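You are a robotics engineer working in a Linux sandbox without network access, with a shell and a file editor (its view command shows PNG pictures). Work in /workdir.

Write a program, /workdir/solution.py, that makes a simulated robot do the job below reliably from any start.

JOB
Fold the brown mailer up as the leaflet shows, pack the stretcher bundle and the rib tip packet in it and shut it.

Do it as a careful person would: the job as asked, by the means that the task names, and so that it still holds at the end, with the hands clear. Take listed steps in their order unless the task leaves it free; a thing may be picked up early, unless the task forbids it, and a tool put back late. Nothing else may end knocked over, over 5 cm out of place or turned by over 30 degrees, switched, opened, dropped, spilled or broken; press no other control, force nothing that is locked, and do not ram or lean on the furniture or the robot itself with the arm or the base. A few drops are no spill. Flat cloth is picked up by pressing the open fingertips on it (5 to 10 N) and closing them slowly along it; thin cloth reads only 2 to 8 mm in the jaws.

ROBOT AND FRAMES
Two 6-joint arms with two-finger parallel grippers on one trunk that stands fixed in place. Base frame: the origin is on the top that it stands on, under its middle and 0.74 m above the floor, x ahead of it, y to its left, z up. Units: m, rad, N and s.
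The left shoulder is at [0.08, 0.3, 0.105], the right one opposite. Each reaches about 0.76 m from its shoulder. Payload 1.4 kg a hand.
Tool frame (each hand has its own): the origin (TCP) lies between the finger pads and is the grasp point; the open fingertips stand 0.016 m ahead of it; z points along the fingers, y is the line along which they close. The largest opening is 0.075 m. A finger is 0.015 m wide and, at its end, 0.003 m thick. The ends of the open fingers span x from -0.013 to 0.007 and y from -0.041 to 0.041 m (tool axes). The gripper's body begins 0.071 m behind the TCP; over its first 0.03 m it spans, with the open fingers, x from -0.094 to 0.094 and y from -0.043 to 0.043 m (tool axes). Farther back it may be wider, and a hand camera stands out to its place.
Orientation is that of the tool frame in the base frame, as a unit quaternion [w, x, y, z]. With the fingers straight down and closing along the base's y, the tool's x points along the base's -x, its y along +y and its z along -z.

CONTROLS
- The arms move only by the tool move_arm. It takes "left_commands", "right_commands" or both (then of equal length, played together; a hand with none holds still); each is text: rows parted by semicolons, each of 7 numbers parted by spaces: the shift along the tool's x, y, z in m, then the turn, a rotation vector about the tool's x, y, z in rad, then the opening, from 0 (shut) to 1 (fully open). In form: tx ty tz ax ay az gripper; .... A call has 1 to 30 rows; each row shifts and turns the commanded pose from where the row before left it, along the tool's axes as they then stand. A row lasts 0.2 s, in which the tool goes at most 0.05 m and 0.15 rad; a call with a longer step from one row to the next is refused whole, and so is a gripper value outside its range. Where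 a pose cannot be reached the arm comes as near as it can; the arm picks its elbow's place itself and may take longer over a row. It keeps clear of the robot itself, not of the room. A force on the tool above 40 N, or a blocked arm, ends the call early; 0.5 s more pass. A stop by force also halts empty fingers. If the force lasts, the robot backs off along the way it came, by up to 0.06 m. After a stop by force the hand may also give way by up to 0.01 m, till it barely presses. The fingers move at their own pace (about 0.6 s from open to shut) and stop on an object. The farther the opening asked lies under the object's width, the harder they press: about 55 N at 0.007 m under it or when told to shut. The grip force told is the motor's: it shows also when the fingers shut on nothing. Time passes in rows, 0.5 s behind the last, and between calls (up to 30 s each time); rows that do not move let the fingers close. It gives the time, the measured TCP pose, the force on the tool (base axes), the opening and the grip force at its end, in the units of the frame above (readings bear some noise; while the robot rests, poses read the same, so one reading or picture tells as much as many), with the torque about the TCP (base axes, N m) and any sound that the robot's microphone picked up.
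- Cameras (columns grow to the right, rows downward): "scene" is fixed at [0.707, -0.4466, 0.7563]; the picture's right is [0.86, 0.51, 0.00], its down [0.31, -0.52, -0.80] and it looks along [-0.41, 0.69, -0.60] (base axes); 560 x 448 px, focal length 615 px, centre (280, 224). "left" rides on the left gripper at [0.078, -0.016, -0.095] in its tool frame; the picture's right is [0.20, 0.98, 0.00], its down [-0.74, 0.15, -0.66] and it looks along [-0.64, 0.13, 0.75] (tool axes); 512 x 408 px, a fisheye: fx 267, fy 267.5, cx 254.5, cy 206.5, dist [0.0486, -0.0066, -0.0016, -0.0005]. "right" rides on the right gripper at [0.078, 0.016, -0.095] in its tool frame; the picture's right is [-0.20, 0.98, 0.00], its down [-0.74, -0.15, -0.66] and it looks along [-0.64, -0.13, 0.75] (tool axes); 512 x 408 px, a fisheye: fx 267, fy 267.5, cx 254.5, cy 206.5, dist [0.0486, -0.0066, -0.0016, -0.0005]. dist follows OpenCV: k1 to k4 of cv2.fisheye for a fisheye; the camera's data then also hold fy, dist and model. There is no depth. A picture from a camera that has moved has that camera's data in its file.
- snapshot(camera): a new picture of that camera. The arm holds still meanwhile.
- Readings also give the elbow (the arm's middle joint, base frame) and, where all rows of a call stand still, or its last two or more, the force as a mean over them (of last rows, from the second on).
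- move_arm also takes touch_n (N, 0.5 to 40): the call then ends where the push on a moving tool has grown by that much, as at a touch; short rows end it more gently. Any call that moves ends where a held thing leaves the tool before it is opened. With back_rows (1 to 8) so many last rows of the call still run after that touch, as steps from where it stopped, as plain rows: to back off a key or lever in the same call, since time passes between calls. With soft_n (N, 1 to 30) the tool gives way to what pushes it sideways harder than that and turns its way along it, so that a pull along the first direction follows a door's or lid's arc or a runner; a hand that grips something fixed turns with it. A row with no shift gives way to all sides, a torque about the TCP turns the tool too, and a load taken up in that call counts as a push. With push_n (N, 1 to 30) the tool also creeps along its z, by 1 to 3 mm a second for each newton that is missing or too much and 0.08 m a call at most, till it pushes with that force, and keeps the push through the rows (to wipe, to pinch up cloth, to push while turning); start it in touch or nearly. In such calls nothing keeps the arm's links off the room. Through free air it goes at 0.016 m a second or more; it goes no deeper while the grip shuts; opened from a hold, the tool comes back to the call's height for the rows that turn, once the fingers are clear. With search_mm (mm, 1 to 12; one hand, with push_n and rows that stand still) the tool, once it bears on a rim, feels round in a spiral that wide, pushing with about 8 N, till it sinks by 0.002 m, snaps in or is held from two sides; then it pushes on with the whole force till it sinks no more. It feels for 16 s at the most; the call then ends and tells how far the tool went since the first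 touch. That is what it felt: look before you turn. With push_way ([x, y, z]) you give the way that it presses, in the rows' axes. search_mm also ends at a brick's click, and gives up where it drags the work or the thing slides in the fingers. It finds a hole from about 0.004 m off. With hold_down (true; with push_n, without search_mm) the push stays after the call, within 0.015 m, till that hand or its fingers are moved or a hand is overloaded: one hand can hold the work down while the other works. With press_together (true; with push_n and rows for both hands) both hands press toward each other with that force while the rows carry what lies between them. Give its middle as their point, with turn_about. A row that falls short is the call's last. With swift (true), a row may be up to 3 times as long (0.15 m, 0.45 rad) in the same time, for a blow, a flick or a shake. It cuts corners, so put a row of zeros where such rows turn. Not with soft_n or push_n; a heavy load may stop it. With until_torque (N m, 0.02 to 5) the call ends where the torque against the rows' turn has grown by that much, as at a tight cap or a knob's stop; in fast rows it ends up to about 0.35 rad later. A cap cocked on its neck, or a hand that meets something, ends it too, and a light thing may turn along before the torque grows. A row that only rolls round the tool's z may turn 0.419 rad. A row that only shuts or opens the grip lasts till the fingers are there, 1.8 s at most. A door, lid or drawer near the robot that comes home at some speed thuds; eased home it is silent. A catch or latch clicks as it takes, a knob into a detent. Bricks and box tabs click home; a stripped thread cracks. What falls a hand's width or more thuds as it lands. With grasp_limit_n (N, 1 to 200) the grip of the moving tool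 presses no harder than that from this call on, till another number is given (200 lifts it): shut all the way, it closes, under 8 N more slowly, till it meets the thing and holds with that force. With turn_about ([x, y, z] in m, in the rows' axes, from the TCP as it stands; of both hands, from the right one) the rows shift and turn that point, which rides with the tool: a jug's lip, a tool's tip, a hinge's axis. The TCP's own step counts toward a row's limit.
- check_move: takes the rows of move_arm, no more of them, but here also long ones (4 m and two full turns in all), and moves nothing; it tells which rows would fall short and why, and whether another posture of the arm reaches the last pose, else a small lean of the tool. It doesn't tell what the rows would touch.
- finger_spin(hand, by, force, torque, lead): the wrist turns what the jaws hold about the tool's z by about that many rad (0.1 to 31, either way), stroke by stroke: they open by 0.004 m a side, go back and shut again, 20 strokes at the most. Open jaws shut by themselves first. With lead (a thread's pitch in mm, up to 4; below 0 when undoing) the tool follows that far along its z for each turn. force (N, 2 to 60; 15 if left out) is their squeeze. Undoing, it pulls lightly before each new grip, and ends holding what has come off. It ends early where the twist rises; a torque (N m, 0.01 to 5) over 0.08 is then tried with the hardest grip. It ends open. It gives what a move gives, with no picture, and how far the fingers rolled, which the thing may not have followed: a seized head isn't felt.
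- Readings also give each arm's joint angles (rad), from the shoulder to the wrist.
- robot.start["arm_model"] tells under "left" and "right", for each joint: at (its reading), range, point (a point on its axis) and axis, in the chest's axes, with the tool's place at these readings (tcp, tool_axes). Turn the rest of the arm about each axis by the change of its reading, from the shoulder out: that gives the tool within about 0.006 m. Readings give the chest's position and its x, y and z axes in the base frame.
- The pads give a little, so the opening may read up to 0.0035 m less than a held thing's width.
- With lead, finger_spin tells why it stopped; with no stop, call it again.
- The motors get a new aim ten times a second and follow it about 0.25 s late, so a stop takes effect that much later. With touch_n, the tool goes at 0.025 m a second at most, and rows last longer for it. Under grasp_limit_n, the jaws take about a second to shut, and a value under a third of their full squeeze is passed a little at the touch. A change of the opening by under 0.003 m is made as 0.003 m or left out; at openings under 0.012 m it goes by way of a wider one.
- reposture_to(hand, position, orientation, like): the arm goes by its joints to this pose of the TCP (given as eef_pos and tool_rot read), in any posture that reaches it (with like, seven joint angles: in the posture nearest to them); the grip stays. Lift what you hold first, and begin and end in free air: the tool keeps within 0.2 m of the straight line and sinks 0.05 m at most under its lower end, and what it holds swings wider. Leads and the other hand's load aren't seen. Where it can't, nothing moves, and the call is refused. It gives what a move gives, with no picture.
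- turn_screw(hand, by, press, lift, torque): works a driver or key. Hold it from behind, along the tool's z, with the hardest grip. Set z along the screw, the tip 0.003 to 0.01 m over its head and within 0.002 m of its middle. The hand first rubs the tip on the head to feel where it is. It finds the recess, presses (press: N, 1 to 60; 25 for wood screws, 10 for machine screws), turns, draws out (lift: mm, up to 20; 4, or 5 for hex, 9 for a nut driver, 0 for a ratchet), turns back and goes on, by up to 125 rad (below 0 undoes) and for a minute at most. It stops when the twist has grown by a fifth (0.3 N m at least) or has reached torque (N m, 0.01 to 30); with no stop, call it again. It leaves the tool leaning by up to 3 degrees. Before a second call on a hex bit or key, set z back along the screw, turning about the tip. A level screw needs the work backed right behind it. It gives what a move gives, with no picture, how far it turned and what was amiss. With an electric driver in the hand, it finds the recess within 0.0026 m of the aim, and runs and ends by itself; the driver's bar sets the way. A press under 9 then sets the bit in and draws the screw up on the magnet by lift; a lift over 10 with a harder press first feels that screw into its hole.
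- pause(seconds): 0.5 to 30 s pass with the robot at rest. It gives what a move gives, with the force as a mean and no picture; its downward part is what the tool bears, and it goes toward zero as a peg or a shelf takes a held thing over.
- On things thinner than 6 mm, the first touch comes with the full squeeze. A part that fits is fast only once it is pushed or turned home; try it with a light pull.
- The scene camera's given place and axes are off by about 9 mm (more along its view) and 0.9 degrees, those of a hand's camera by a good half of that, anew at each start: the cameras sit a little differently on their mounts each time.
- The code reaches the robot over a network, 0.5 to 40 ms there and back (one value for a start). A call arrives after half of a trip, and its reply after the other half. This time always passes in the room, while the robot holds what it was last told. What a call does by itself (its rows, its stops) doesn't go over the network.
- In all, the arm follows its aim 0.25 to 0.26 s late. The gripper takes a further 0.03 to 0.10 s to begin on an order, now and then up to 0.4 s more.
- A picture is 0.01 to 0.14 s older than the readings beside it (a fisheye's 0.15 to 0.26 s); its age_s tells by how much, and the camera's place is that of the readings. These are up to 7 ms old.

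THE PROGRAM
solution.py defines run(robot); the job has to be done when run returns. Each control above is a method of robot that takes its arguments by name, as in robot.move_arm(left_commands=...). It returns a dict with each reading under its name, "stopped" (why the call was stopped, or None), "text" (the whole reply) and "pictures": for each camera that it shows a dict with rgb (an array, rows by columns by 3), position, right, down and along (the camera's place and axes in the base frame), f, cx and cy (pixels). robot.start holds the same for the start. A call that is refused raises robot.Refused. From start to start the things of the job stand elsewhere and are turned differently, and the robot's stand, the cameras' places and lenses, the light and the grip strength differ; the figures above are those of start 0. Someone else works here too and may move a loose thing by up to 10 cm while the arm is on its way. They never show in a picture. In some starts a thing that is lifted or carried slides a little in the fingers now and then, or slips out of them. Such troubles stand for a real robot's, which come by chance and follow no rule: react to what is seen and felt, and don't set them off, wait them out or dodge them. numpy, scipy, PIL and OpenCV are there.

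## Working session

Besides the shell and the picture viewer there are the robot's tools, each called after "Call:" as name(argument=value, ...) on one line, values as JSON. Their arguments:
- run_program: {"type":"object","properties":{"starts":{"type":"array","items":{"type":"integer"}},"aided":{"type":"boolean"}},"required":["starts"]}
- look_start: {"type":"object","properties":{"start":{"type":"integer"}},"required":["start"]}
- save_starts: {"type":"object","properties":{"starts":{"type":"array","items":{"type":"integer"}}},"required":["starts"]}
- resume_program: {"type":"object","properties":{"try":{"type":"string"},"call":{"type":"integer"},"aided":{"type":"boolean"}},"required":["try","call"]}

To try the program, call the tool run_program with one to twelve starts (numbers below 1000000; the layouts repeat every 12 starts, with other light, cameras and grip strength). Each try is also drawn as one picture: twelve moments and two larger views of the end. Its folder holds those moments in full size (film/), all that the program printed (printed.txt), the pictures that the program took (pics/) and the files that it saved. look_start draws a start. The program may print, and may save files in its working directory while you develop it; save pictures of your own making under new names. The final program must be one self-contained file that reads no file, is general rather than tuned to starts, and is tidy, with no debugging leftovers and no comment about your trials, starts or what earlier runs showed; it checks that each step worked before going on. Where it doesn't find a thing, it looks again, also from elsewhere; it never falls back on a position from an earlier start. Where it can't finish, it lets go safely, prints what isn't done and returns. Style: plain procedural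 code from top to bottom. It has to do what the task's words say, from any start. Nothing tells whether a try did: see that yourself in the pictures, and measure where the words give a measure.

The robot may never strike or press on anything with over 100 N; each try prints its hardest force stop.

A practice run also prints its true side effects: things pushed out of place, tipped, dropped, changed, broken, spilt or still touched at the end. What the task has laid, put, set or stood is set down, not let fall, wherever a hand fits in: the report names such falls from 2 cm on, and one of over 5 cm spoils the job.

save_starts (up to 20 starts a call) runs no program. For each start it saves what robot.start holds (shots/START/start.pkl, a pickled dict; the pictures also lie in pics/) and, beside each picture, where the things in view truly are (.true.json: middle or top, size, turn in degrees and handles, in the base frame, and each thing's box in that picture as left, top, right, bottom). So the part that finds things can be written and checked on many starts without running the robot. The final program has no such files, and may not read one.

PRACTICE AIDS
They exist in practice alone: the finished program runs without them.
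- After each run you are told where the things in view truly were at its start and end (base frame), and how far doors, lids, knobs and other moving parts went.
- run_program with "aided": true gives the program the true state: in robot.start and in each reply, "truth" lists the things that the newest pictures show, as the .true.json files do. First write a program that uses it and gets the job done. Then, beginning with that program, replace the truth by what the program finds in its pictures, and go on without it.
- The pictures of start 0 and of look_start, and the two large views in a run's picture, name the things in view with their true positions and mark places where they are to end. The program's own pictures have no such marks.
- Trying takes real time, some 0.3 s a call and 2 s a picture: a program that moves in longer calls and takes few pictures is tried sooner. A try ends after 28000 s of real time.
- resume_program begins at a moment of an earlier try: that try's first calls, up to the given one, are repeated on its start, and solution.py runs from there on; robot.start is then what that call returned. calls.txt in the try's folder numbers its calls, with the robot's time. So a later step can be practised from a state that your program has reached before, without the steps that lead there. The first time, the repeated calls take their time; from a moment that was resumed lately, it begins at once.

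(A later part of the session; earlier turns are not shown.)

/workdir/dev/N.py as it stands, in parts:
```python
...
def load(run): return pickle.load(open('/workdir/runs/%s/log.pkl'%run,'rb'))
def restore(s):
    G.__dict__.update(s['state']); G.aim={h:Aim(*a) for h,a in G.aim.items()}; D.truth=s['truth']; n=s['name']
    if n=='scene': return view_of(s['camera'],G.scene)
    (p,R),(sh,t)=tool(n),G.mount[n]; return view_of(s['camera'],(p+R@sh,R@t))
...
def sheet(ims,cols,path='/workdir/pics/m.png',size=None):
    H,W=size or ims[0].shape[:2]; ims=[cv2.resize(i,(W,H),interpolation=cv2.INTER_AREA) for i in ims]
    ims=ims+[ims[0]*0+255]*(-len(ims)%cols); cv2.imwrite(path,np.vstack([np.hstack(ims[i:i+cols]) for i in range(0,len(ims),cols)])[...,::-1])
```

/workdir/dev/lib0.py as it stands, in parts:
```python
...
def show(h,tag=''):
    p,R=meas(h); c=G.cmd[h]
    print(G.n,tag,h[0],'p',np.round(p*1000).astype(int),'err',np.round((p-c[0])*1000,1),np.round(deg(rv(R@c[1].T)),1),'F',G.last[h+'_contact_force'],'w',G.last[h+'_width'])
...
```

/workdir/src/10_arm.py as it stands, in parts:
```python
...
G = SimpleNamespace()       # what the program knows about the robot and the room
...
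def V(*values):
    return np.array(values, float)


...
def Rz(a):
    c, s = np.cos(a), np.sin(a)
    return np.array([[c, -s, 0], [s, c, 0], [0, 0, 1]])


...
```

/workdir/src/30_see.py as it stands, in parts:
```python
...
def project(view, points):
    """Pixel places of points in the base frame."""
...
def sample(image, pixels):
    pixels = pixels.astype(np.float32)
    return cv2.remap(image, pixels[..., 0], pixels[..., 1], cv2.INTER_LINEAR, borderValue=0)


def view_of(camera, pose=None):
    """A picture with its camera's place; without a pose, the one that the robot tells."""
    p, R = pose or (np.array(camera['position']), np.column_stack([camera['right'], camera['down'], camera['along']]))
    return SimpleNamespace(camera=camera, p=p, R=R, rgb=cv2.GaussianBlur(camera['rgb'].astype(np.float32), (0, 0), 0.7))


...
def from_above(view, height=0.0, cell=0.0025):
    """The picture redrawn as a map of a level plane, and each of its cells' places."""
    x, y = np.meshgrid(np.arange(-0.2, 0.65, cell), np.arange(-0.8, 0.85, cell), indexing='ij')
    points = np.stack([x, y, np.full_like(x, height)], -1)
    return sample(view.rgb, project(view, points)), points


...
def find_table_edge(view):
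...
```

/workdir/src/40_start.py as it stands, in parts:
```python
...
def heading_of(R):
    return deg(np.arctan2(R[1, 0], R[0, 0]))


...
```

Call:
run_program(starts=[13,17,20,22], aided=true)

```text
start 13: the program ran to its end; ended at 27 s after 22 calls; force stops 0; side effects: none; picture: runs/061_start13/film.png
truly, at the start (base frame, m): brown mailer middle [0.209, -0.174, 0.002], turned 92.0 degrees; stretcher bundle middle [0.059, 0.146, 0.018], turned -179.0 degrees; brown mailer inside top [0.205, -0.174, 0.003], turned 92.0 degrees; rib tip packet middle [0.202, 0.144, 0.019], turned 92.0 degrees; brown mailer left front ear middle [0.298, -0.292, 0.002], turned to -0.0 degrees (shut 90.0, open 0.0); brown mailer front wall middle [0.294, -0.171, 0.002], turned to -0.0 degrees (shut 90.0, open 0.0); brown mailer left outer wall middle [0.214, -0.306, 0.002], turned to -0.0 degrees (shut 90.0, open 0.0); brown mailer left wall top middle [0.215, -0.341, 0.002], turned to 0.0 degrees (shut 90.0, open 0.0); brown mailer left inner wall middle [0.216, -0.375, 0.002], turned to 0.0 degrees (shut 90.0, open 0.0); brown mailer left back ear middle [0.129, -0.298, 0.002], turned to 0.0 degrees (shut 90.0, open 0.0); brown mailer right front ear middle [0.289, -0.05, 0.002], turned to -0.0 degrees (shut 90.0, open 0.0); brown mailer back wall middle [0.124, -0.177, 0.002], turned to -0.0 degrees (shut 90.0, open 0.0); brown mailer right outer wall middle [0.205, -0.041, 0.002], turned to -0.0 degrees (shut 90.0, open 0.0); goods board middle [0.104, 0.146, 0.005], turned 89.0 degrees; brown mailer left lid wing middle [0.044, -0.292, 0.002], turned to 0.0 degrees (shut 90.0, open 0.0); brown mailer right back ear middle [0.121, -0.055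, 0.002], turned to 0.0 degrees (shut 90.0, open 0.0)
truly, at the end (base frame, m): brown mailer middle [0.209, -0.174, 0.002], turned 92.0 degrees; stretcher bundle middle [0.059, 0.146, 0.018], turned -179.0 degrees; brown mailer inside top [0.205, -0.174, 0.003], turned 92.0 degrees; rib tip packet middle [0.202, 0.144, 0.019], turned 92.0 degrees; goods board middle [0.104, 0.146, 0.005], turned 89.0 degrees; brown mailer left inner wall middle [0.216, -0.375, 0.002], turned to 0.0 degrees (shut 90.0, open 0.0); brown mailer right inner wall middle [0.202, 0.028, 0.002], turned to 0.0 degrees (shut 90.0, open 0.0); brown mailer left wall top middle [0.215, -0.341, 0.002], turned to 0.0 degrees (shut 90.0, open 0.0); brown mailer right wall top middle [0.203, -0.006, 0.002], turned to 0.0 degrees (shut 90.0, open 0.0); brown mailer right back ear middle [0.121, -0.055, 0.002], turned to 0.0 degrees (shut 90.0, open 0.0); brown mailer right lid wing middle [0.036, -0.067, 0.002], turned to 0.0 degrees (shut 90.0, open 0.0); brown mailer left outer wall middle [0.214, -0.306, 0.002], turned to -0.0 degrees (shut 90.0, open 0.0); brown mailer right outer wall middle [0.205, -0.041, 0.002], turned to -0.0 degrees (shut 90.0, open 0.0); brown mailer left front ear middle [0.298, -0.292, 0.002], turned to -0.0 degrees (shut 90.0, open 0.0); brown mailer left back ear middle [0.129, -0.298, 0.002], turned to 0.0 degrees (shut 90.0, open 0.0); brown mailer right front ear middle [0.289, -0.05, 0.002], turned to -0.0 degrees (shut 90.0, open 0.0)
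truly, parts that move: brown mailer left front ear turns from 90 (shut) to 0 (open) degrees: -0 at the start, -0 to -0 on the way, -0 at the end; brown mailer front wall turns from 90 (shut) to 0 (open) degrees: -0 at the start, -0 to -0 on the way, -0 at the end; brown mailer left outer wall turns from 90 (shut) to 0 (open) degrees: -0 at the start, -0 to -0 on the way, -0 at the end; brown mailer left wall top turns from 90 (shut) to 0 (open) degrees: 0 at the start, 0 to 0 on the way, 0 at the end; brown mailer left inner wall turns from 90 (shut) to 0 (open) degrees: 0 at the start, 0 to 0 on the way, 0 at the end; brown mailer left back ear turns from 90 (shut) to 0 (open) degrees: 0 at the start, 0 to 0 on the way, 0 at the end; brown mailer right front ear turns from 90 (shut) to 0 (open) degrees: -0 at the start, -0 to -0 on the way, -0 at the end; brown mailer back wall turns from 90 (shut) to 0 (open) degrees: -0 at the start, -0 to -0 on the way, -0 at the end
rib tip packet [0.202, 0.144, 0.019] [0.202, 0.144, 0.019]
stretcher bundle [0.059, 0.146, 0.018] [0.059, 0.146, 0.018]

start 17: the program ran to its end; ended at 29 s after 22 calls; force stops 0; side effects: none; picture: runs/061_start17/film.png
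truly, at the start (base frame, m): brown mailer middle [0.166, 0.118, 0.002], turned 87.0 degrees; stretcher bundle middle [0.071, 0.634, 0.018], turned 77.0 degrees; brown mailer inside top [0.162, 0.118, 0.003], turned 87.0 degrees; rib tip packet middle [0.034, 0.496, 0.019], turned -12.0 degrees; brown mailer right front ear middle [0.258, 0.234, 0.002], turned to -0.0 degrees (shut 90.0, open 0.0); brown mailer right inner wall middle [0.178, 0.319, 0.002], turned to 0.0 degrees (shut 90.0, open 0.0); brown mailer right wall top middle [0.176, 0.285, 0.002], turned to 0.0 degrees (shut 90.0, open 0.0); brown mailer right outer wall middle [0.174, 0.25, 0.002], turned to -0.0 degrees (shut 90.0, open 0.0); brown mailer front wall middle [0.251, 0.113, 0.002], turned to 0.0 degrees (shut 90.0, open 0.0); brown mailer right back ear middle [0.09, 0.244, 0.002], turned to 0.0 degrees (shut 90.0, open 0.0); brown mailer left inner wall middle [0.154, -0.084, 0.002], turned to 0.0 degrees (shut 90.0, open 0.0); brown mailer left front ear middle [0.243, -0.008, 0.002], turned to -0.0 degrees (shut 90.0, open 0.0); brown mailer left wall top middle [0.156, -0.049, 0.002], turned to 0.0 degrees (shut 90.0, open 0.0); brown mailer back wall middle [0.081, 0.123, 0.002], turned to -0.0 degrees (shut 90.0, open 0.0); brown mailer left outer wall middle [0.158, -0.015, 0.002], turned to -0.0 degrees (shut 90.0, open 0.0); brown mailer right lid wing middle [0.004, 0.24, 0.002], turned to 0.0 degrees (shut 90.0, open 0.0)
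truly, at the end (base frame, m): brown mailer middle [0.166, 0.118, 0.002], turned 87.0 degrees; stretcher bundle middle [0.071, 0.634, 0.018], turned 77.0 degrees; brown mailer inside top [0.162, 0.118, 0.003], turned 87.0 degrees; rib tip packet middle [0.034, 0.496, 0.019], turned -12.0 degrees; goods board middle [0.059, 0.59, 0.005], turned -15.0 degrees; brown mailer right inner wall middle [0.178, 0.319, 0.002], turned to 0.0 degrees (shut 90.0, open 0.0); white tray middle [-0.245, 0.665, 0.015], turned 90.0 degrees; brown mailer right wall top middle [0.176, 0.285, 0.002], turned to 0.0 degrees (shut 90.0, open 0.0); brown mailer right back ear middle [0.09, 0.244, 0.002], turned to 0.0 degrees (shut 90.0, open 0.0); brown mailer right outer wall middle [0.174, 0.25, 0.002], turned to -0.0 degrees (shut 90.0, open 0.0); brown mailer right lid wing middle [0.004, 0.24, 0.002], turned to 0.0 degrees (shut 90.0, open 0.0); red rosette middle [0.065, 1.025, 0.021], turned 90.0 degrees; short shaft middle [-0.065, 1.025, 0.097], turned 90.0 degrees; brown mailer right front ear middle [0.258, 0.234, 0.002], turned to -0.0 degrees (shut 90.0, open 0.0)
truly, parts that move: brown mailer right front ear turns from 90 (shut) to 0 (open) degrees: -0 at the start, -0 to -0 on the way, -0 at the end; brown mailer right inner wall turns from 90 (shut) to 0 (open) degrees: 0 at the start, 0 to 0 on the way, 0 at the end; brown mailer right wall top turns from 90 (shut) to 0 (open) degrees: 0 at the start, 0 to 0 on the way, 0 at the end; brown mailer right outer wall turns from 90 (shut) to 0 (open) degrees: -0 at the start, -0 to -0 on the way, -0 at the end; brown mailer front wall turns from 90 (shut) to 0 (open) degrees: 0 at the start, 0 to 0 on the way, 0 at the end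; brown mailer right back ear turns from 90 (shut) to 0 (open) degrees: 0 at the start, 0 to 0 on the way, 0 at the end; brown mailer left inner wall turns from 90 (shut) to 0 (open) degrees: 0 at the start, 0 to 0 on the way, 0 at the end; brown mailer left front ear turns from 90 (shut) to 0 (open) degrees: -0 at the start, -0 to -0 on the way, -0 at the end
rib tip packet [0.034, 0.496, 0.019] [0.034, 0.496, 0.019]
stretcher bundle [0.071, 0.634, 0.018] [0.071, 0.634, 0.018]

start 20: the program ran to its end; ended at 28 s after 22 calls; force stops 0; side effects: none; picture: runs/061_start20/film.png
truly, at the start (base frame, m): brown mailer middle [0.236, 0.198, 0.002], turned 77.0 degrees; stretcher bundle middle [0.196, 0.577, 0.018], turned 160.0 degrees; brown mailer inside top [0.232, 0.199, 0.003], turned 77.0 degrees; rib tip packet middle [0.329, 0.523, 0.019], turned 71.0 degrees; goods board middle [0.238, 0.56, 0.005], turned 68.0 degrees; white tray middle [-0.145, 0.665, 0.015], turned 90.0 degrees; brown mailer right lid wing middle [0.097, 0.347, 0.002], turned to 0.0 degrees (shut 90.0, open 0.0); brown mailer right inner wall middle [0.283, 0.395, 0.002], turned to 0.0 degrees (shut 90.0, open 0.0); brown mailer right back ear middle [0.182, 0.336, 0.002], turned to 0.0 degrees (shut 90.0, open 0.0); brown mailer right wall top middle [0.275, 0.361, 0.002], turned to 0.0 degrees (shut 90.0, open 0.0); short shaft middle [0.035, 1.025, 0.097], turned 90.0 degrees; brown mailer right outer wall middle [0.267, 0.327, 0.002], turned to -0.0 degrees (shut 90.0, open 0.0); brown mailer left inner wall middle [0.19, 0.002, 0.002], turned to 0.0 degrees (shut 90.0, open 0.0); buffer spring middle [0.1, 1.025, 0.022], turned 90.0 degrees; brown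 mailer left front ear middle [0.29, 0.061, 0.002], turned to -0.0 degrees (shut 90.0, open 0.0); red rosette middle [0.165, 1.025, 0.021], turned 90.0 degrees
truly, at the end (base frame, m): brown mailer middle [0.236, 0.198, 0.002], turned 77.0 degrees; stretcher bundle middle [0.196, 0.577, 0.018], turned 160.0 degrees; brown mailer inside top [0.232, 0.199, 0.003], turned 77.0 degrees; rib tip packet middle [0.329, 0.523, 0.019], turned 71.0 degrees; goods board middle [0.238, 0.56, 0.005], turned 68.0 degrees; brown mailer right inner wall middle [0.283, 0.395, 0.002], turned to 0.0 degrees (shut 90.0, open 0.0); brown mailer right wall top middle [0.275, 0.361, 0.002], turned to 0.0 degrees (shut 90.0, open 0.0); brown mailer right back ear middle [0.182, 0.336, 0.002], turned to 0.0 degrees (shut 90.0, open 0.0); brown mailer right lid wing middle [0.097, 0.347, 0.002], turned to 0.0 degrees (shut 90.0, open 0.0); brown mailer right outer wall middle [0.267, 0.327, 0.002], turned to -0.0 degrees (shut 90.0, open 0.0); brown mailer right front ear middle [0.346, 0.297, 0.002], turned to -0.0 degrees (shut 90.0, open 0.0); brown mailer back wall middle [0.153, 0.218, 0.002], turned to -0.0 degrees (shut 90.0, open 0.0); brown mailer lid middle [0.071, 0.238, 0.002], turned to -0.0 degrees (shut 90.0, open 0.0); white tray middle [-0.145, 0.665, 0.015], turned 90.0 degrees; brown mailer tuck flap middle [-0.007, 0.256, 0.002], turned to -0.0 degrees (shut 90.0, open 0.0); brown mailer front wall middle [0.319, 0.179, 0.002], turned to 0.0 degrees (shut 90.0, open 0.0)
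truly, parts that move: brown mailer right lid wing turns from 90 (shut) to 0 (open) degrees: 0 at the start, 0 to 0 on the way, 0 at the end; brown mailer right inner wall turns from 90 (shut) to 0 (open) degrees: 0 at the start, 0 to 0 on the way, 0 at the end; brown mailer right back ear turns from 90 (shut) to 0 (open) degrees: 0 at the start, 0 to 0 on the way, 0 at the end; brown mailer right wall top turns from 90 (shut) to 0 (open) degrees: 0 at the start, 0 to 0 on the way, 0 at the end; brown mailer right outer wall turns from 90 (shut) to 0 (open) degrees: -0 at the start, -0 to -0 on the way, -0 at the end; brown mailer left inner wall turns from 90 (shut) to 0 (open) degrees: 0 at the start, 0 to 0 on the way, 0 at the end; brown mailer left front ear turns from 90 (shut) to 0 (open) degrees: -0 at the start, -0 to -0 on the way, -0 at the end; brown mailer right front ear turns from 90 (shut) to 0 (open) degrees: -0 at the start, -0 to -0 on the way, -0 at the end
rib tip packet [0.329, 0.523, 0.019] [0.329, 0.523, 0.019]
stretcher bundle [0.196, 0.577, 0.018] [0.196, 0.577, 0.018]

start 22: the program ran to its end; ended at 27 s after 22 calls; force stops 0; side effects: none; picture: runs/061_start22/film.png
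truly, at the start (base frame, m): brown mailer middle [0.238, -0.134, 0.002], turned 110.0 degrees; stretcher bundle middle [0.125, 0.153, 0.018], turned -172.0 degrees; brown mailer inside top [0.234, -0.135, 0.003], turned 110.0 degrees; rib tip packet middle [0.267, 0.168, 0.019], turned 99.0 degrees; brown mailer left front ear middle [0.359, -0.219, 0.002], turned to -0.0 degrees (shut 90.0, open 0.0); brown mailer left inner wall middle [0.307, -0.323, 0.002], turned to 0.0 degrees (shut 90.0, open 0.0); brown mailer left wall top middle [0.295, -0.291, 0.002], turned to 0.0 degrees (shut 90.0, open 0.0); brown mailer left outer wall middle [0.283, -0.258, 0.002], turned to -0.0 degrees (shut 90.0, open 0.0); brown mailer left back ear middle [0.201, -0.276, 0.002], turned to 0.0 degrees (shut 90.0, open 0.0); brown mailer front wall middle [0.318, -0.104, 0.002], turned to 0.0 degrees (shut 90.0, open 0.0); goods board middle [0.17, 0.158, 0.005], turned 96.0 degrees; brown mailer back wall middle [0.157, -0.163, 0.002], turned to -0.0 degrees (shut 90.0, open 0.0); brown mailer left lid wing middle [0.117, -0.298, 0.002], turned to 0.0 degrees (shut 90.0, open 0.0); brown mailer right front ear middle [0.275, 0.009, 0.002], turned to -0.0 degrees (shut 90.0, open 0.0); brown mailer right inner wall middle [0.169, 0.056, 0.002], turned to 0.0 degrees (shut 90.0, open 0.0); brown mailer lid middle [0.079, -0.192, 0.002], turned to -0.0 degrees (shut 90.0, open 0.0)
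truly, at the end (base frame, m): brown mailer middle [0.238, -0.134, 0.002], turned 110.0 degrees; stretcher bundle middle [0.125, 0.153, 0.018], turned -172.0 degrees; brown mailer inside top [0.234, -0.135, 0.003], turned 110.0 degrees; rib tip packet middle [0.267, 0.168, 0.019], turned 99.0 degrees; goods board middle [0.17, 0.158, 0.005], turned 96.0 degrees; brown mailer right inner wall middle [0.169, 0.056, 0.002], turned to 0.0 degrees (shut 90.0, open 0.0); brown mailer right wall top middle [0.181, 0.024, 0.002], turned to 0.0 degrees (shut 90.0, open 0.0); brown mailer right outer wall middle [0.192, -0.009, 0.002], turned to -0.0 degrees (shut 90.0, open 0.0); brown mailer right back ear middle [0.117, -0.048, 0.002], turned to 0.0 degrees (shut 90.0, open 0.0); brown mailer right front ear middle [0.275, 0.009, 0.002], turned to -0.0 degrees (shut 90.0, open 0.0); brown mailer left inner wall middle [0.307, -0.323, 0.002], turned to 0.0 degrees (shut 90.0, open 0.0); brown mailer right lid wing middle [0.04, -0.086, 0.002], turned to 0.0 degrees (shut 90.0, open 0.0); brown mailer left wall top middle [0.295, -0.291, 0.002], turned to 0.0 degrees (shut 90.0, open 0.0); brown mailer left back ear middle [0.201, -0.276, 0.002], turned to 0.0 degrees (shut 90.0, open 0.0); brown mailer left lid wing middle [0.117, -0.298, 0.002], turned to 0.0 degrees (shut 90.0, open 0.0); brown mailer left outer wall middle [0.283, -0.258, 0.002], turned to -0.0 degrees (shut 90.0, open 0.0)
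truly, parts that move: brown mailer left front ear turns from 90 (shut) to 0 (open) degrees: -0 at the start, -0 to -0 on the way, -0 at the end; brown mailer left inner wall turns from 90 (shut) to 0 (open) degrees: 0 at the start, 0 to 0 on the way, 0 at the end; brown mailer left wall top turns from 90 (shut) to 0 (open) degrees: 0 at the start, 0 to 0 on the way, 0 at the end; brown mailer left outer wall turns from 90 (shut) to 0 (open) degrees: -0 at the start, -0 to -0 on the way, -0 at the end; brown mailer left back ear turns from 90 (shut) to 0 (open) degrees: 0 at the start, 0 to 0 on the way, 0 at the end; brown mailer front wall turns from 90 (shut) to 0 (open) degrees: 0 at the start, 0 to 0 on the way, 0 at the end; brown mailer back wall turns from 90 (shut) to 0 (open) degrees: -0 at the start, -0 to -0 on the way, -0 at the end; brown mailer left lid wing turns from 90 (shut) to 0 (open) degrees: 0 at the start, 0 to 0 on the way, 0 at the end
rib tip packet [0.267, 0.168, 0.019] [0.267, 0.168, 0.019]
stretcher bundle [0.125, 0.153, 0.018] [0.125, 0.153, 0.018]
```

```bash
cd /workdir/dev && python3 - <<'E'
from N import *
ims=[]
for s in (13,17,20,22):
    L=load('061_start%d'%s)['shots']
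    ims+=[x['camera']['rgb'] for i,x in enumerate(L) if i in ((4,5,6,7) if s in(13,22) else (1,2,6,7))]
sheet(ims,4,size=(380,477))
E
```

```text
(no output)
```

View /workdir/pics/m.png

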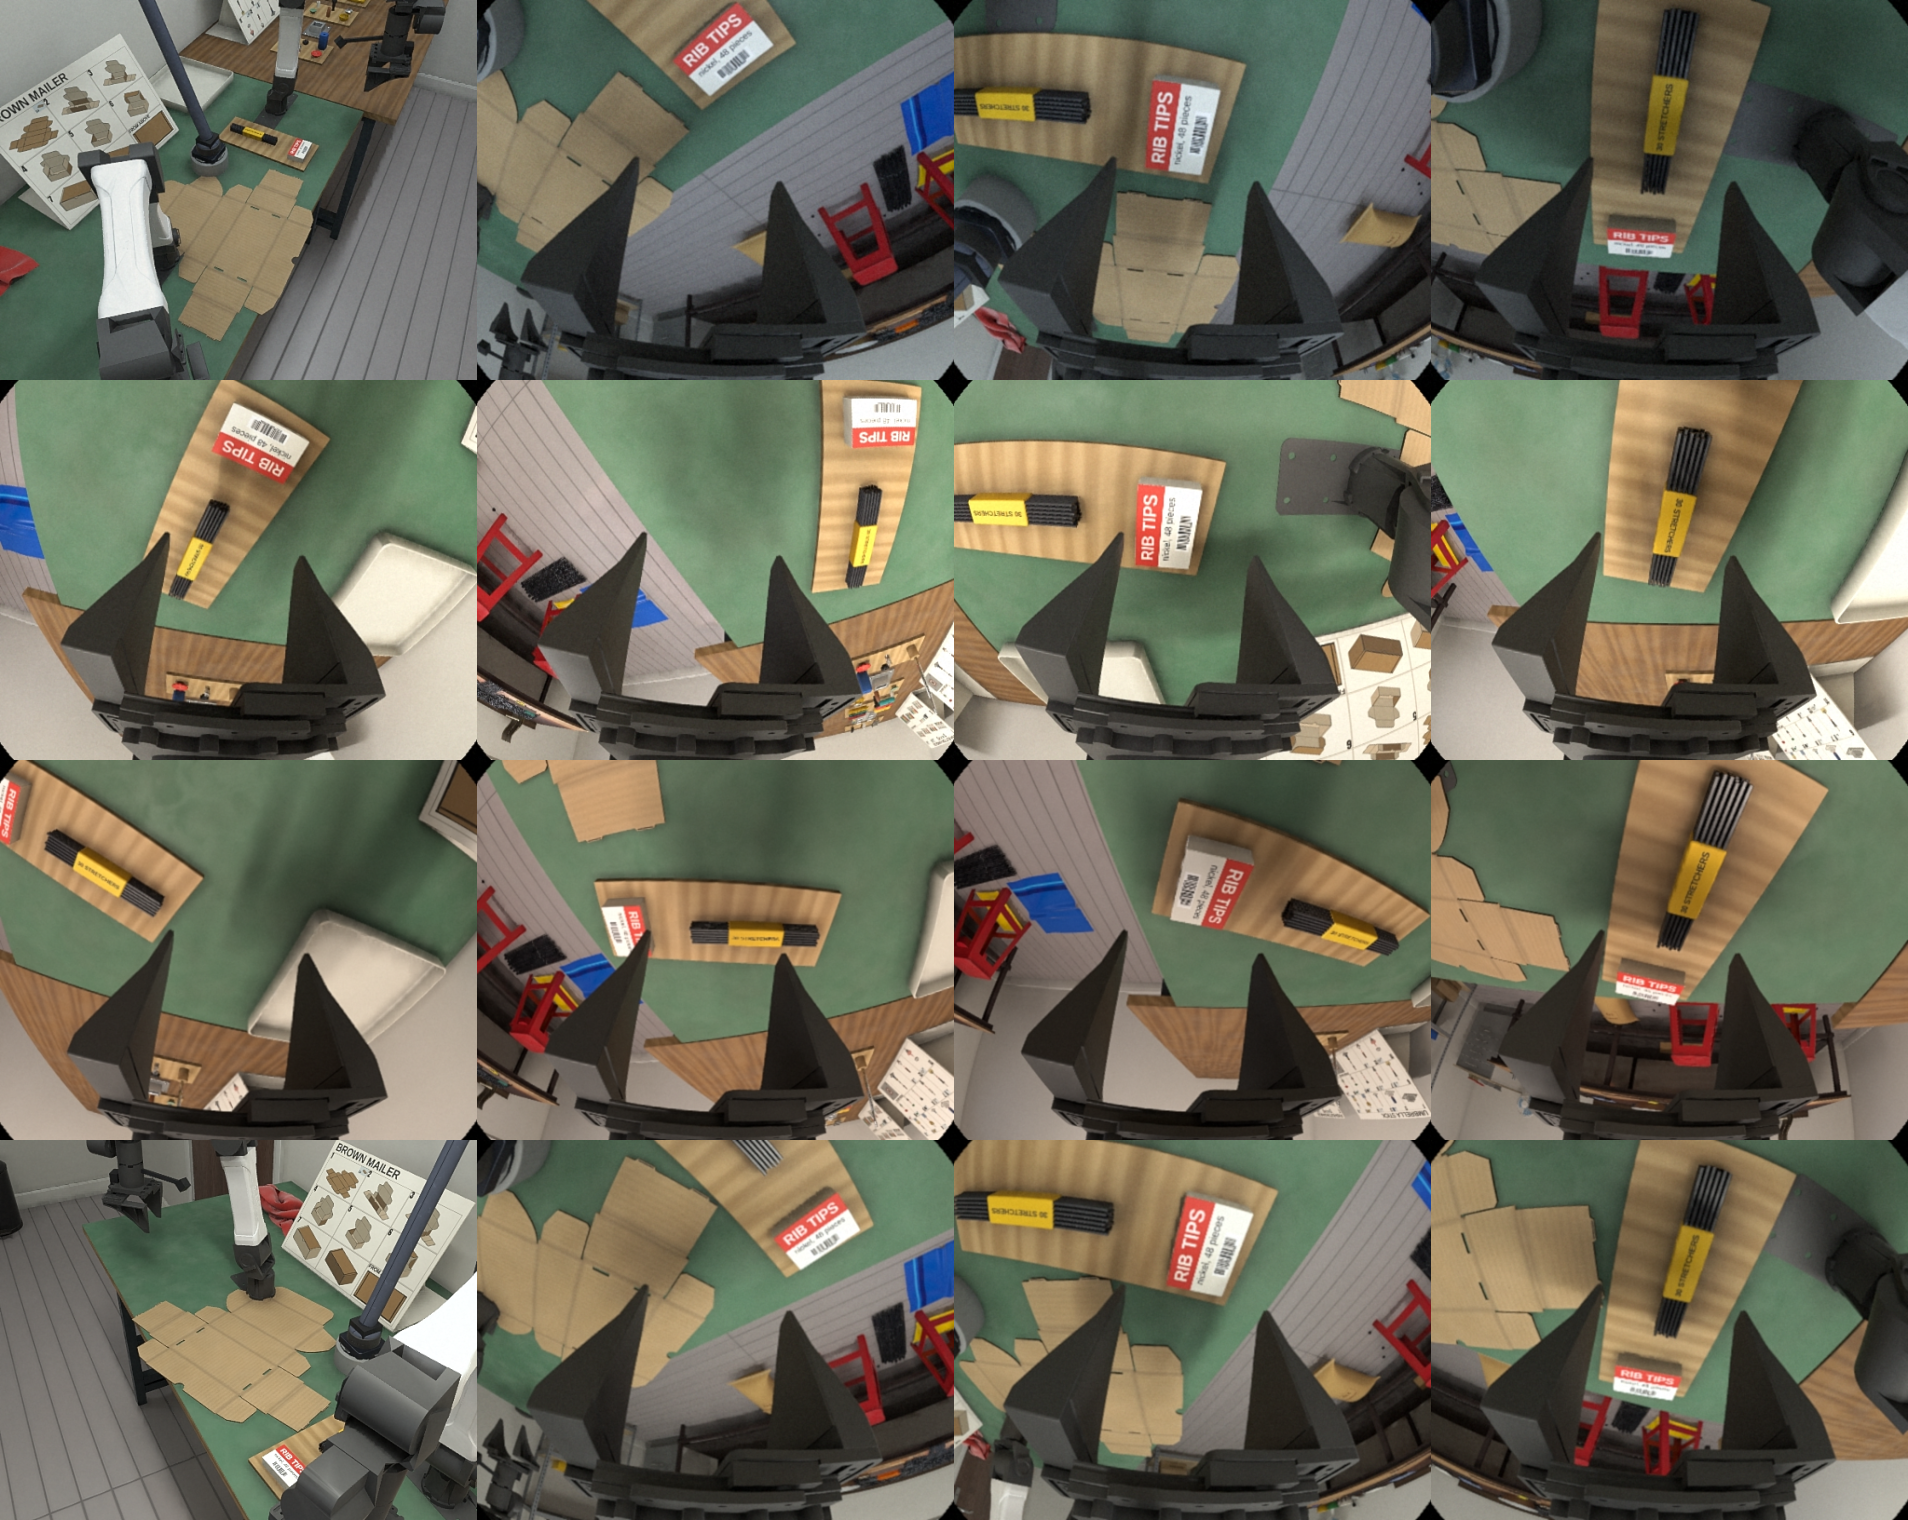

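Call:
save_starts(starts=[24,25,26,27,28,29,30,31,32,33,34,35,36,37,38,39,40,41,42,43])

```text
shots/24: start.pkl, pics/000_scene.true.json, pics/000_right.true.json, pics/000_left.true.json
shots/25: start.pkl, pics/000_scene.true.json, pics/000_right.true.json, pics/000_left.true.json
shots/26: start.pkl, pics/000_scene.true.json, pics/000_right.true.json, pics/000_left.true.json
shots/27: start.pkl, pics/000_scene.true.json, pics/000_right.true.json, pics/000_left.true.json
shots/28: start.pkl, pics/000_scene.true.json, pics/000_right.true.json, pics/000_left.true.json
shots/29: start.pkl, pics/000_scene.true.json, pics/000_right.true.json, pics/000_left.true.json
shots/30: start.pkl, pics/000_scene.true.json, pics/000_right.true.json, pics/000_left.true.json
shots/31: start.pkl, pics/000_scene.true.json, pics/000_right.true.json, pics/000_left.true.json
shots/32: start.pkl, pics/000_scene.true.json, pics/000_right.true.json, pics/000_left.true.json
shots/33: start.pkl, pics/000_scene.true.json, pics/000_right.true.json, pics/000_left.true.json
shots/34: start.pkl, pics/000_scene.true.json, pics/000_right.true.json, pics/000_left.true.json
shots/35: start.pkl, pics/000_scene.true.json, pics/000_right.true.json, pics/000_left.true.json
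shots/36: start.pkl, pics/000_scene.true.json, pics/000_right.true.json, pics/000_left.true.json
shots/37: start.pkl, pics/000_scene.true.json, pics/000_right.true.json, pics/000_left.true.json
shots/38: start.pkl, pics/000_scene.true.json, pics/000_right.true.json, pics/000_left.true.json
shots/39: start.pkl, pics/000_scene.true.json, pics/000_right.true.json, pics/000_left.true.json
shots/40: start.pkl, pics/000_scene.true.json, pics/000_right.true.json, pics/000_left.true.json
shots/41: start.pkl, pics/000_scene.true.json, pics/000_right.true.json, pics/000_left.true.json
shots/42: start.pkl, pics/000_scene.true.json, pics/000_right.true.json, pics/000_left.true.json
shots/43: start.pkl, pics/000_scene.true.json, pics/000_right.true.json, pics/000_left.true.json
```

```bash
cd /workdir && python3 - <<'E'
import json,glob,numpy as np
for s in sorted(int(p.split('/')[-1]) for p in glob.glob('shots/*')):
    c=json.load(open('shots/%d/pics/000_scene.json'%s)); c=c.get('camera',c)
    p=np.array(c['position']); a=np.array(c['along']); t=p-a*p[2]/a[2]
    print(s,s%12,'az %4.0f el %2.0f d %.2f'%(np.degrees(np.arctan2(-a[1],-a[0])),np.degrees(np.arcsin(-a[2])),np.linalg.norm(p-t)),'at',t[:2].round(2),'f',round(c['f']), end=' || ' if s%2==0 else '\n')
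E
```

```text
0 0 az  -59 el 37 d 1.26 at [0.19 0.42] f 615 || 1 1 az   55 el 35 d 1.48 at [ 0.08 -0.24] f 615
2 2 az  -52 el 47 d 1.57 at [0.1  0.36] f 615 || 3 3 az  -69 el 44 d 1.26 at [0.13 0.41] f 581
4 4 az  -61 el 47 d 1.24 at [0.09 0.37] f 565 || 5 5 az  -45 el 30 d 1.65 at [0.02 0.43] f 615
6 6 az  -59 el 48 d 1.18 at [0.13 0.3 ] f 502 || 7 7 az   76 el 38 d 1.01 at [0.2  0.15] f 584
8 8 az  -51 el 33 d 1.53 at [0.22 0.36] f 615 || 9 9 az  -61 el 42 d 1.25 at [0.18 0.37] f 571
10 10 az   50 el 31 d 1.56 at [ 0.07 -0.25] f 615 || 11 11 az   50 el 57 d 1.48 at [0.13 0.19] f 615
24 0 az  -56 el 39 d 1.62 at [0.18 0.44] f 615 || 25 1 az   57 el 37 d 1.48 at [ 0.08 -0.24] f 615
26 2 az   54 el 43 d 1.11 at [0.12 0.19] f 605 || 27 3 az   41 el 40 d 1.10 at [0.07 0.28] f 580
28 4 az   60 el 41 d 1.10 at [0.06 0.21] f 615 || 29 5 az   53 el 37 d 1.14 at [0.01 0.23] f 615
30 6 az  -44 el 35 d 1.20 at [0.11 0.35] f 570 || 31 7 az  -51 el 50 d 1.17 at [0.17 0.3 ] f 527
32 8 az  -75 el 44 d 1.23 at [0.2  0.39] f 570 || 33 9 az  -76 el 49 d 1.23 at [0.22 0.35] f 551
34 10 az  -70 el 53 d 1.07 at [ 0.14 -0.03] f 481 || 35 11 az  -64 el 46 d 1.58 at [0.1  0.37] f 615
36 0 az  -49 el 30 d 1.63 at [0.15 0.46] f 615 || 37 1 az   55 el 38 d 1.48 at [ 0.08 -0.24] f 615
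38 2 az  -58 el 48 d 1.22 at [0.1  0.35] f 548 || 39 3 az   52 el 36 d 1.87 at [0.07 0.22] f 615
40 4 az  -56 el 40 d 1.62 at [0.05 0.39] f 615 || 41 5 az  -59 el 54 d 1.58 at [0.1  0.34] f 615
42 6 az  -48 el 36 d 1.19 at [0.11 0.34] f 572 || 43 7 az  -58 el 49 d 1.18 at [0.17 0.29] f 522
```

```bash
cd /workdir && cat > src/70_goods.py <<'E'
# ---------------------------------------------------------------- the goods

# Each good's size and that of its coloured mark (m), its x in the mailer (mm), and the hand's lean as it lays it there.
Good = namedtuple('Good', 'size mark place lean')
GOODS = {'rib tip packet': Good(V(0.07, 0.045, 0.019), V(0.07, 0.018), -19, 13),
         'stretcher bundle': Good(V(0.144, 0.022, 0.018), V(0.058, 0.022), 23, -5)}
BOARD = 0.009


def spot_good(name, view, floor=BOARD):
    """A good's pose, from its mark: the packet's red stripe or the bundle's yellow band. None if it does not show."""
    size, mark = GOODS[name][:2]
    top, cell, packet = floor + size[2], 0.0015, 'packet' in name
    rgb, points = from_above(view, top, cell)
    r, g, b = np.moveaxis(rgb, -1, 0) / (rgb.sum(-1) + 30)
    shown = (r - g > 0.19) if packet else (g - b > 0.2) & (r - g > -0.02)
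    shown = cv2.morphologyEx(np.uint8(shown & (points[..., 0] < G.edge + 0.02)), cv2.MORPH_CLOSE, np.ones((5, 5)))
    best = (1, None)
    for contour in cv2.findContours(shown, cv2.RETR_EXTERNAL, cv2.CHAIN_APPROX_SIMPLE)[0]:
        m = cv2.moments(cv2.convexHull(contour))
        if m['m00'] * cell ** 2 < mark.prod() / 3:
            continue
        spread, axes = np.linalg.eigh(np.array([[m['mu02'], m['mu11']], [m['mu11'], m['mu20']]]) / m['m00'])
        middle = points[0, 0] + cell * V(m['m01'], m['m10'], 0) / m['m00']
        B = Rz(np.arctan2(axes[1, 1], axes[0, 1]))
        slant = size[2] * B.T @ (view.p - middle) / (view.p - middle)[2]
        flank = 0 if packet else slant[1]
        misfit = np.abs(cell * (np.sqrt(12 * spread[::-1]) + 1) - mark - V(0, abs(flank))).max() / 0.018
        beside = np.array([(x, s * 0.02, 0) if packet else (s * 0.05, x / 8, 0) for s in (1, -1) for x in (-0.025, 0.025)])
        near = sample(view.rgb, project(view, middle + beside[None] @ B.T))[0]
        plain = (np.ptp(near, axis=1) / (near.max(1) + 20)).reshape(2, 2).mean(1)
        if packet:
            middle = middle + np.sign(plain[1] - plain[0]) * (size[1] - mark[1]) / 2 * B[:, 1]
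        if misfit < best[0] and plain.min() < 0.3:
            best = misfit, (middle - flank / 2 * B[:, 1] - size[2] / 2 * Z, B)
    return best[1]
E
cd dev && cat > y3.py <<'E'
from N import *
import time
for s in (13,17,20,22):
    for x in load('061_start%d'%s)['shots']:
        v=restore(x); out=[]
        for name in GOODS:
            t=x['truth'].get(name) or load('061_start%d'%s)['shots'][-1]['truth'][name]; f=spot_good(name,v)
            out.append('-' if f is None else '%s %.0f'%((1000*(f[0]-V(*t['centre'])))[:2].round(),(heading_of(f[1])-t['yaw']+90)%180-90))
        print(s,x['name'],out)
for s in sorted(int(p.split('/')[-1]) for p in glob.glob('/workdir/shots/*')):
    st0=pickle.load(open('/workdir/shots/%d/start.pkl'%s,'rb')); v=view_of(st0['pictures']['scene']); G.edge=find_table_edge(v)
    T={t['name']:t for t in json.load(open('/workdir/shots/%d/pics/000_scene.true.json'%s))['things']}; out=[]
    for name in GOODS:
        f=spot_good(name,v); t=T.get(name)
        out.append(('-' if f is None else '%s %.0f'%((1000*(f[0]-V(*t['centre'])))[:2].round(),(heading_of(f[1])-t['yaw']+90)%180-90)) if t else 'hidden %s'%(f and f[0].round(2)))
    print(s,out,end=' | ')
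E
python3 y3.py
```

```text
13 scene ['[-2. 11.] 2', '[-0. 10.] -4']
13 left ['-', '-']
13 left ['-', '-']
13 left ['-', '-']
13 scene ['[-2. 11.] 2', '[-0. 10.] -2']
13 left ['[-6. -8.] 2', '-']
13 left ['[-379. -869.] -14', '[ -5. -13.] 6']
13 left ['[-6.  0.] 5', '[-6. -6.] 2']
17 scene ['-', '[10. 34.] 7']
17 left ['[-9. 23.] 2', '[-14.  33.] 4']
17 left ['[2. 7.] 3', '[-7. 11.] 9']
17 left ['-', '-']
17 scene ['-', '[10. 34.] 6']
17 left ['-', '-']
17 left ['[-22.  20.] 2', '[-30.  31.] 9']
17 left ['-', '[-7. 27.] 3']
20 scene ['[-412. -626.] -85', '[  2. -24.] -4']
20 left ['[-34.   9.] -5', '[-23.  19.] -3']
20 left ['-', '[ 0. 28.] -7']
20 left ['[17. 15.] -3', '[19. 18.] -8']
20 scene ['[-412. -626.] -85', '-']
20 left ['-', '-']
20 left ['[-3. 23.] -0', '[-1. 27.] -14']
20 left ['[-6. 12.] -9', '[-3. 20.] -2']
22 scene ['[ 2. -8.] -0', '[  2. -10.] 4']
22 left ['-', '-']
22 left ['-', '-']
22 left ['-', '-']
22 scene ['[  3. -15.] -1', '-']
22 left ['[10.  8.] -3', '-']
22 left ['[6. 7.] -2', '[ 6. 10.] 1']
22 left ['[6. 5.] -4', '[ 6. 10.] -2']
0 ['-', '[-15.  -2.] -15'] | 1 ['-', '[-13. -10.] 7'] | 2 ['-', '-'] | 3 ['[ -0. -29.] 1', '[ -2. -28.] 6'] | 4 ['-', '-'] | 5 ['-', '[ 3. 14.] 21'] | 6 ['-', '[  8. -28.] 4'] | 7 ['[6. 5.] 0', '[12.  6.] 4'] | 8 ['-', '[ 33. -49.] -11'] | 9 ['[-22. -45.] 4', '[-22. -45.] 6'] | 10 ['[-413. -737.] -43', '[-17. -20.] 7'] | 11 ['[-16.  36.] -0', '[-18.  35.] 2'] | 24 ['-', '[-43.  28.] -3'] | 25 ['-', '[13. 15.] 3'] | 26 ['[5. 4.] 0', '[7. 4.] -1'] | 27 ['[ 6. -6.] -0', '[ 8. -6.] -4'] | 28 ['[-1. 19.] -1', '[ 0. 19.] -1'] | 29 ['[8. 8.] 1', '[ 6. 10.] -4'] | 30 ['[-172. -645.] 38', '-'] | 31 ['[-11. -14.] 0', '[ -8. -12.] -5'] | 32 ['[ -7. -24.] -1', '[  1. -27.] -6'] | 33 ['-', '[-2. 10.] 4'] | 34 ['[18.  2.] -1', '[17.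  2.] 0'] | 35 ['-', '[3. 8.] -3'] | 36 ['-', '[ 31. -26.] -14'] | 37 ['-', '[-0. -9.] 5'] | 38 ['-', '[-7. 12.] -0'] | 39 ['-', '[ 16. -10.] -2'] | 40 ['-', '[-6. 26.] -2'] | 41 ['-', 'hidden None'] | 42 ['[ 18. -23.] -3', '[ 10. -15.] -10'] | 43 ['-', '[-24.  21.] -9'] | 
```

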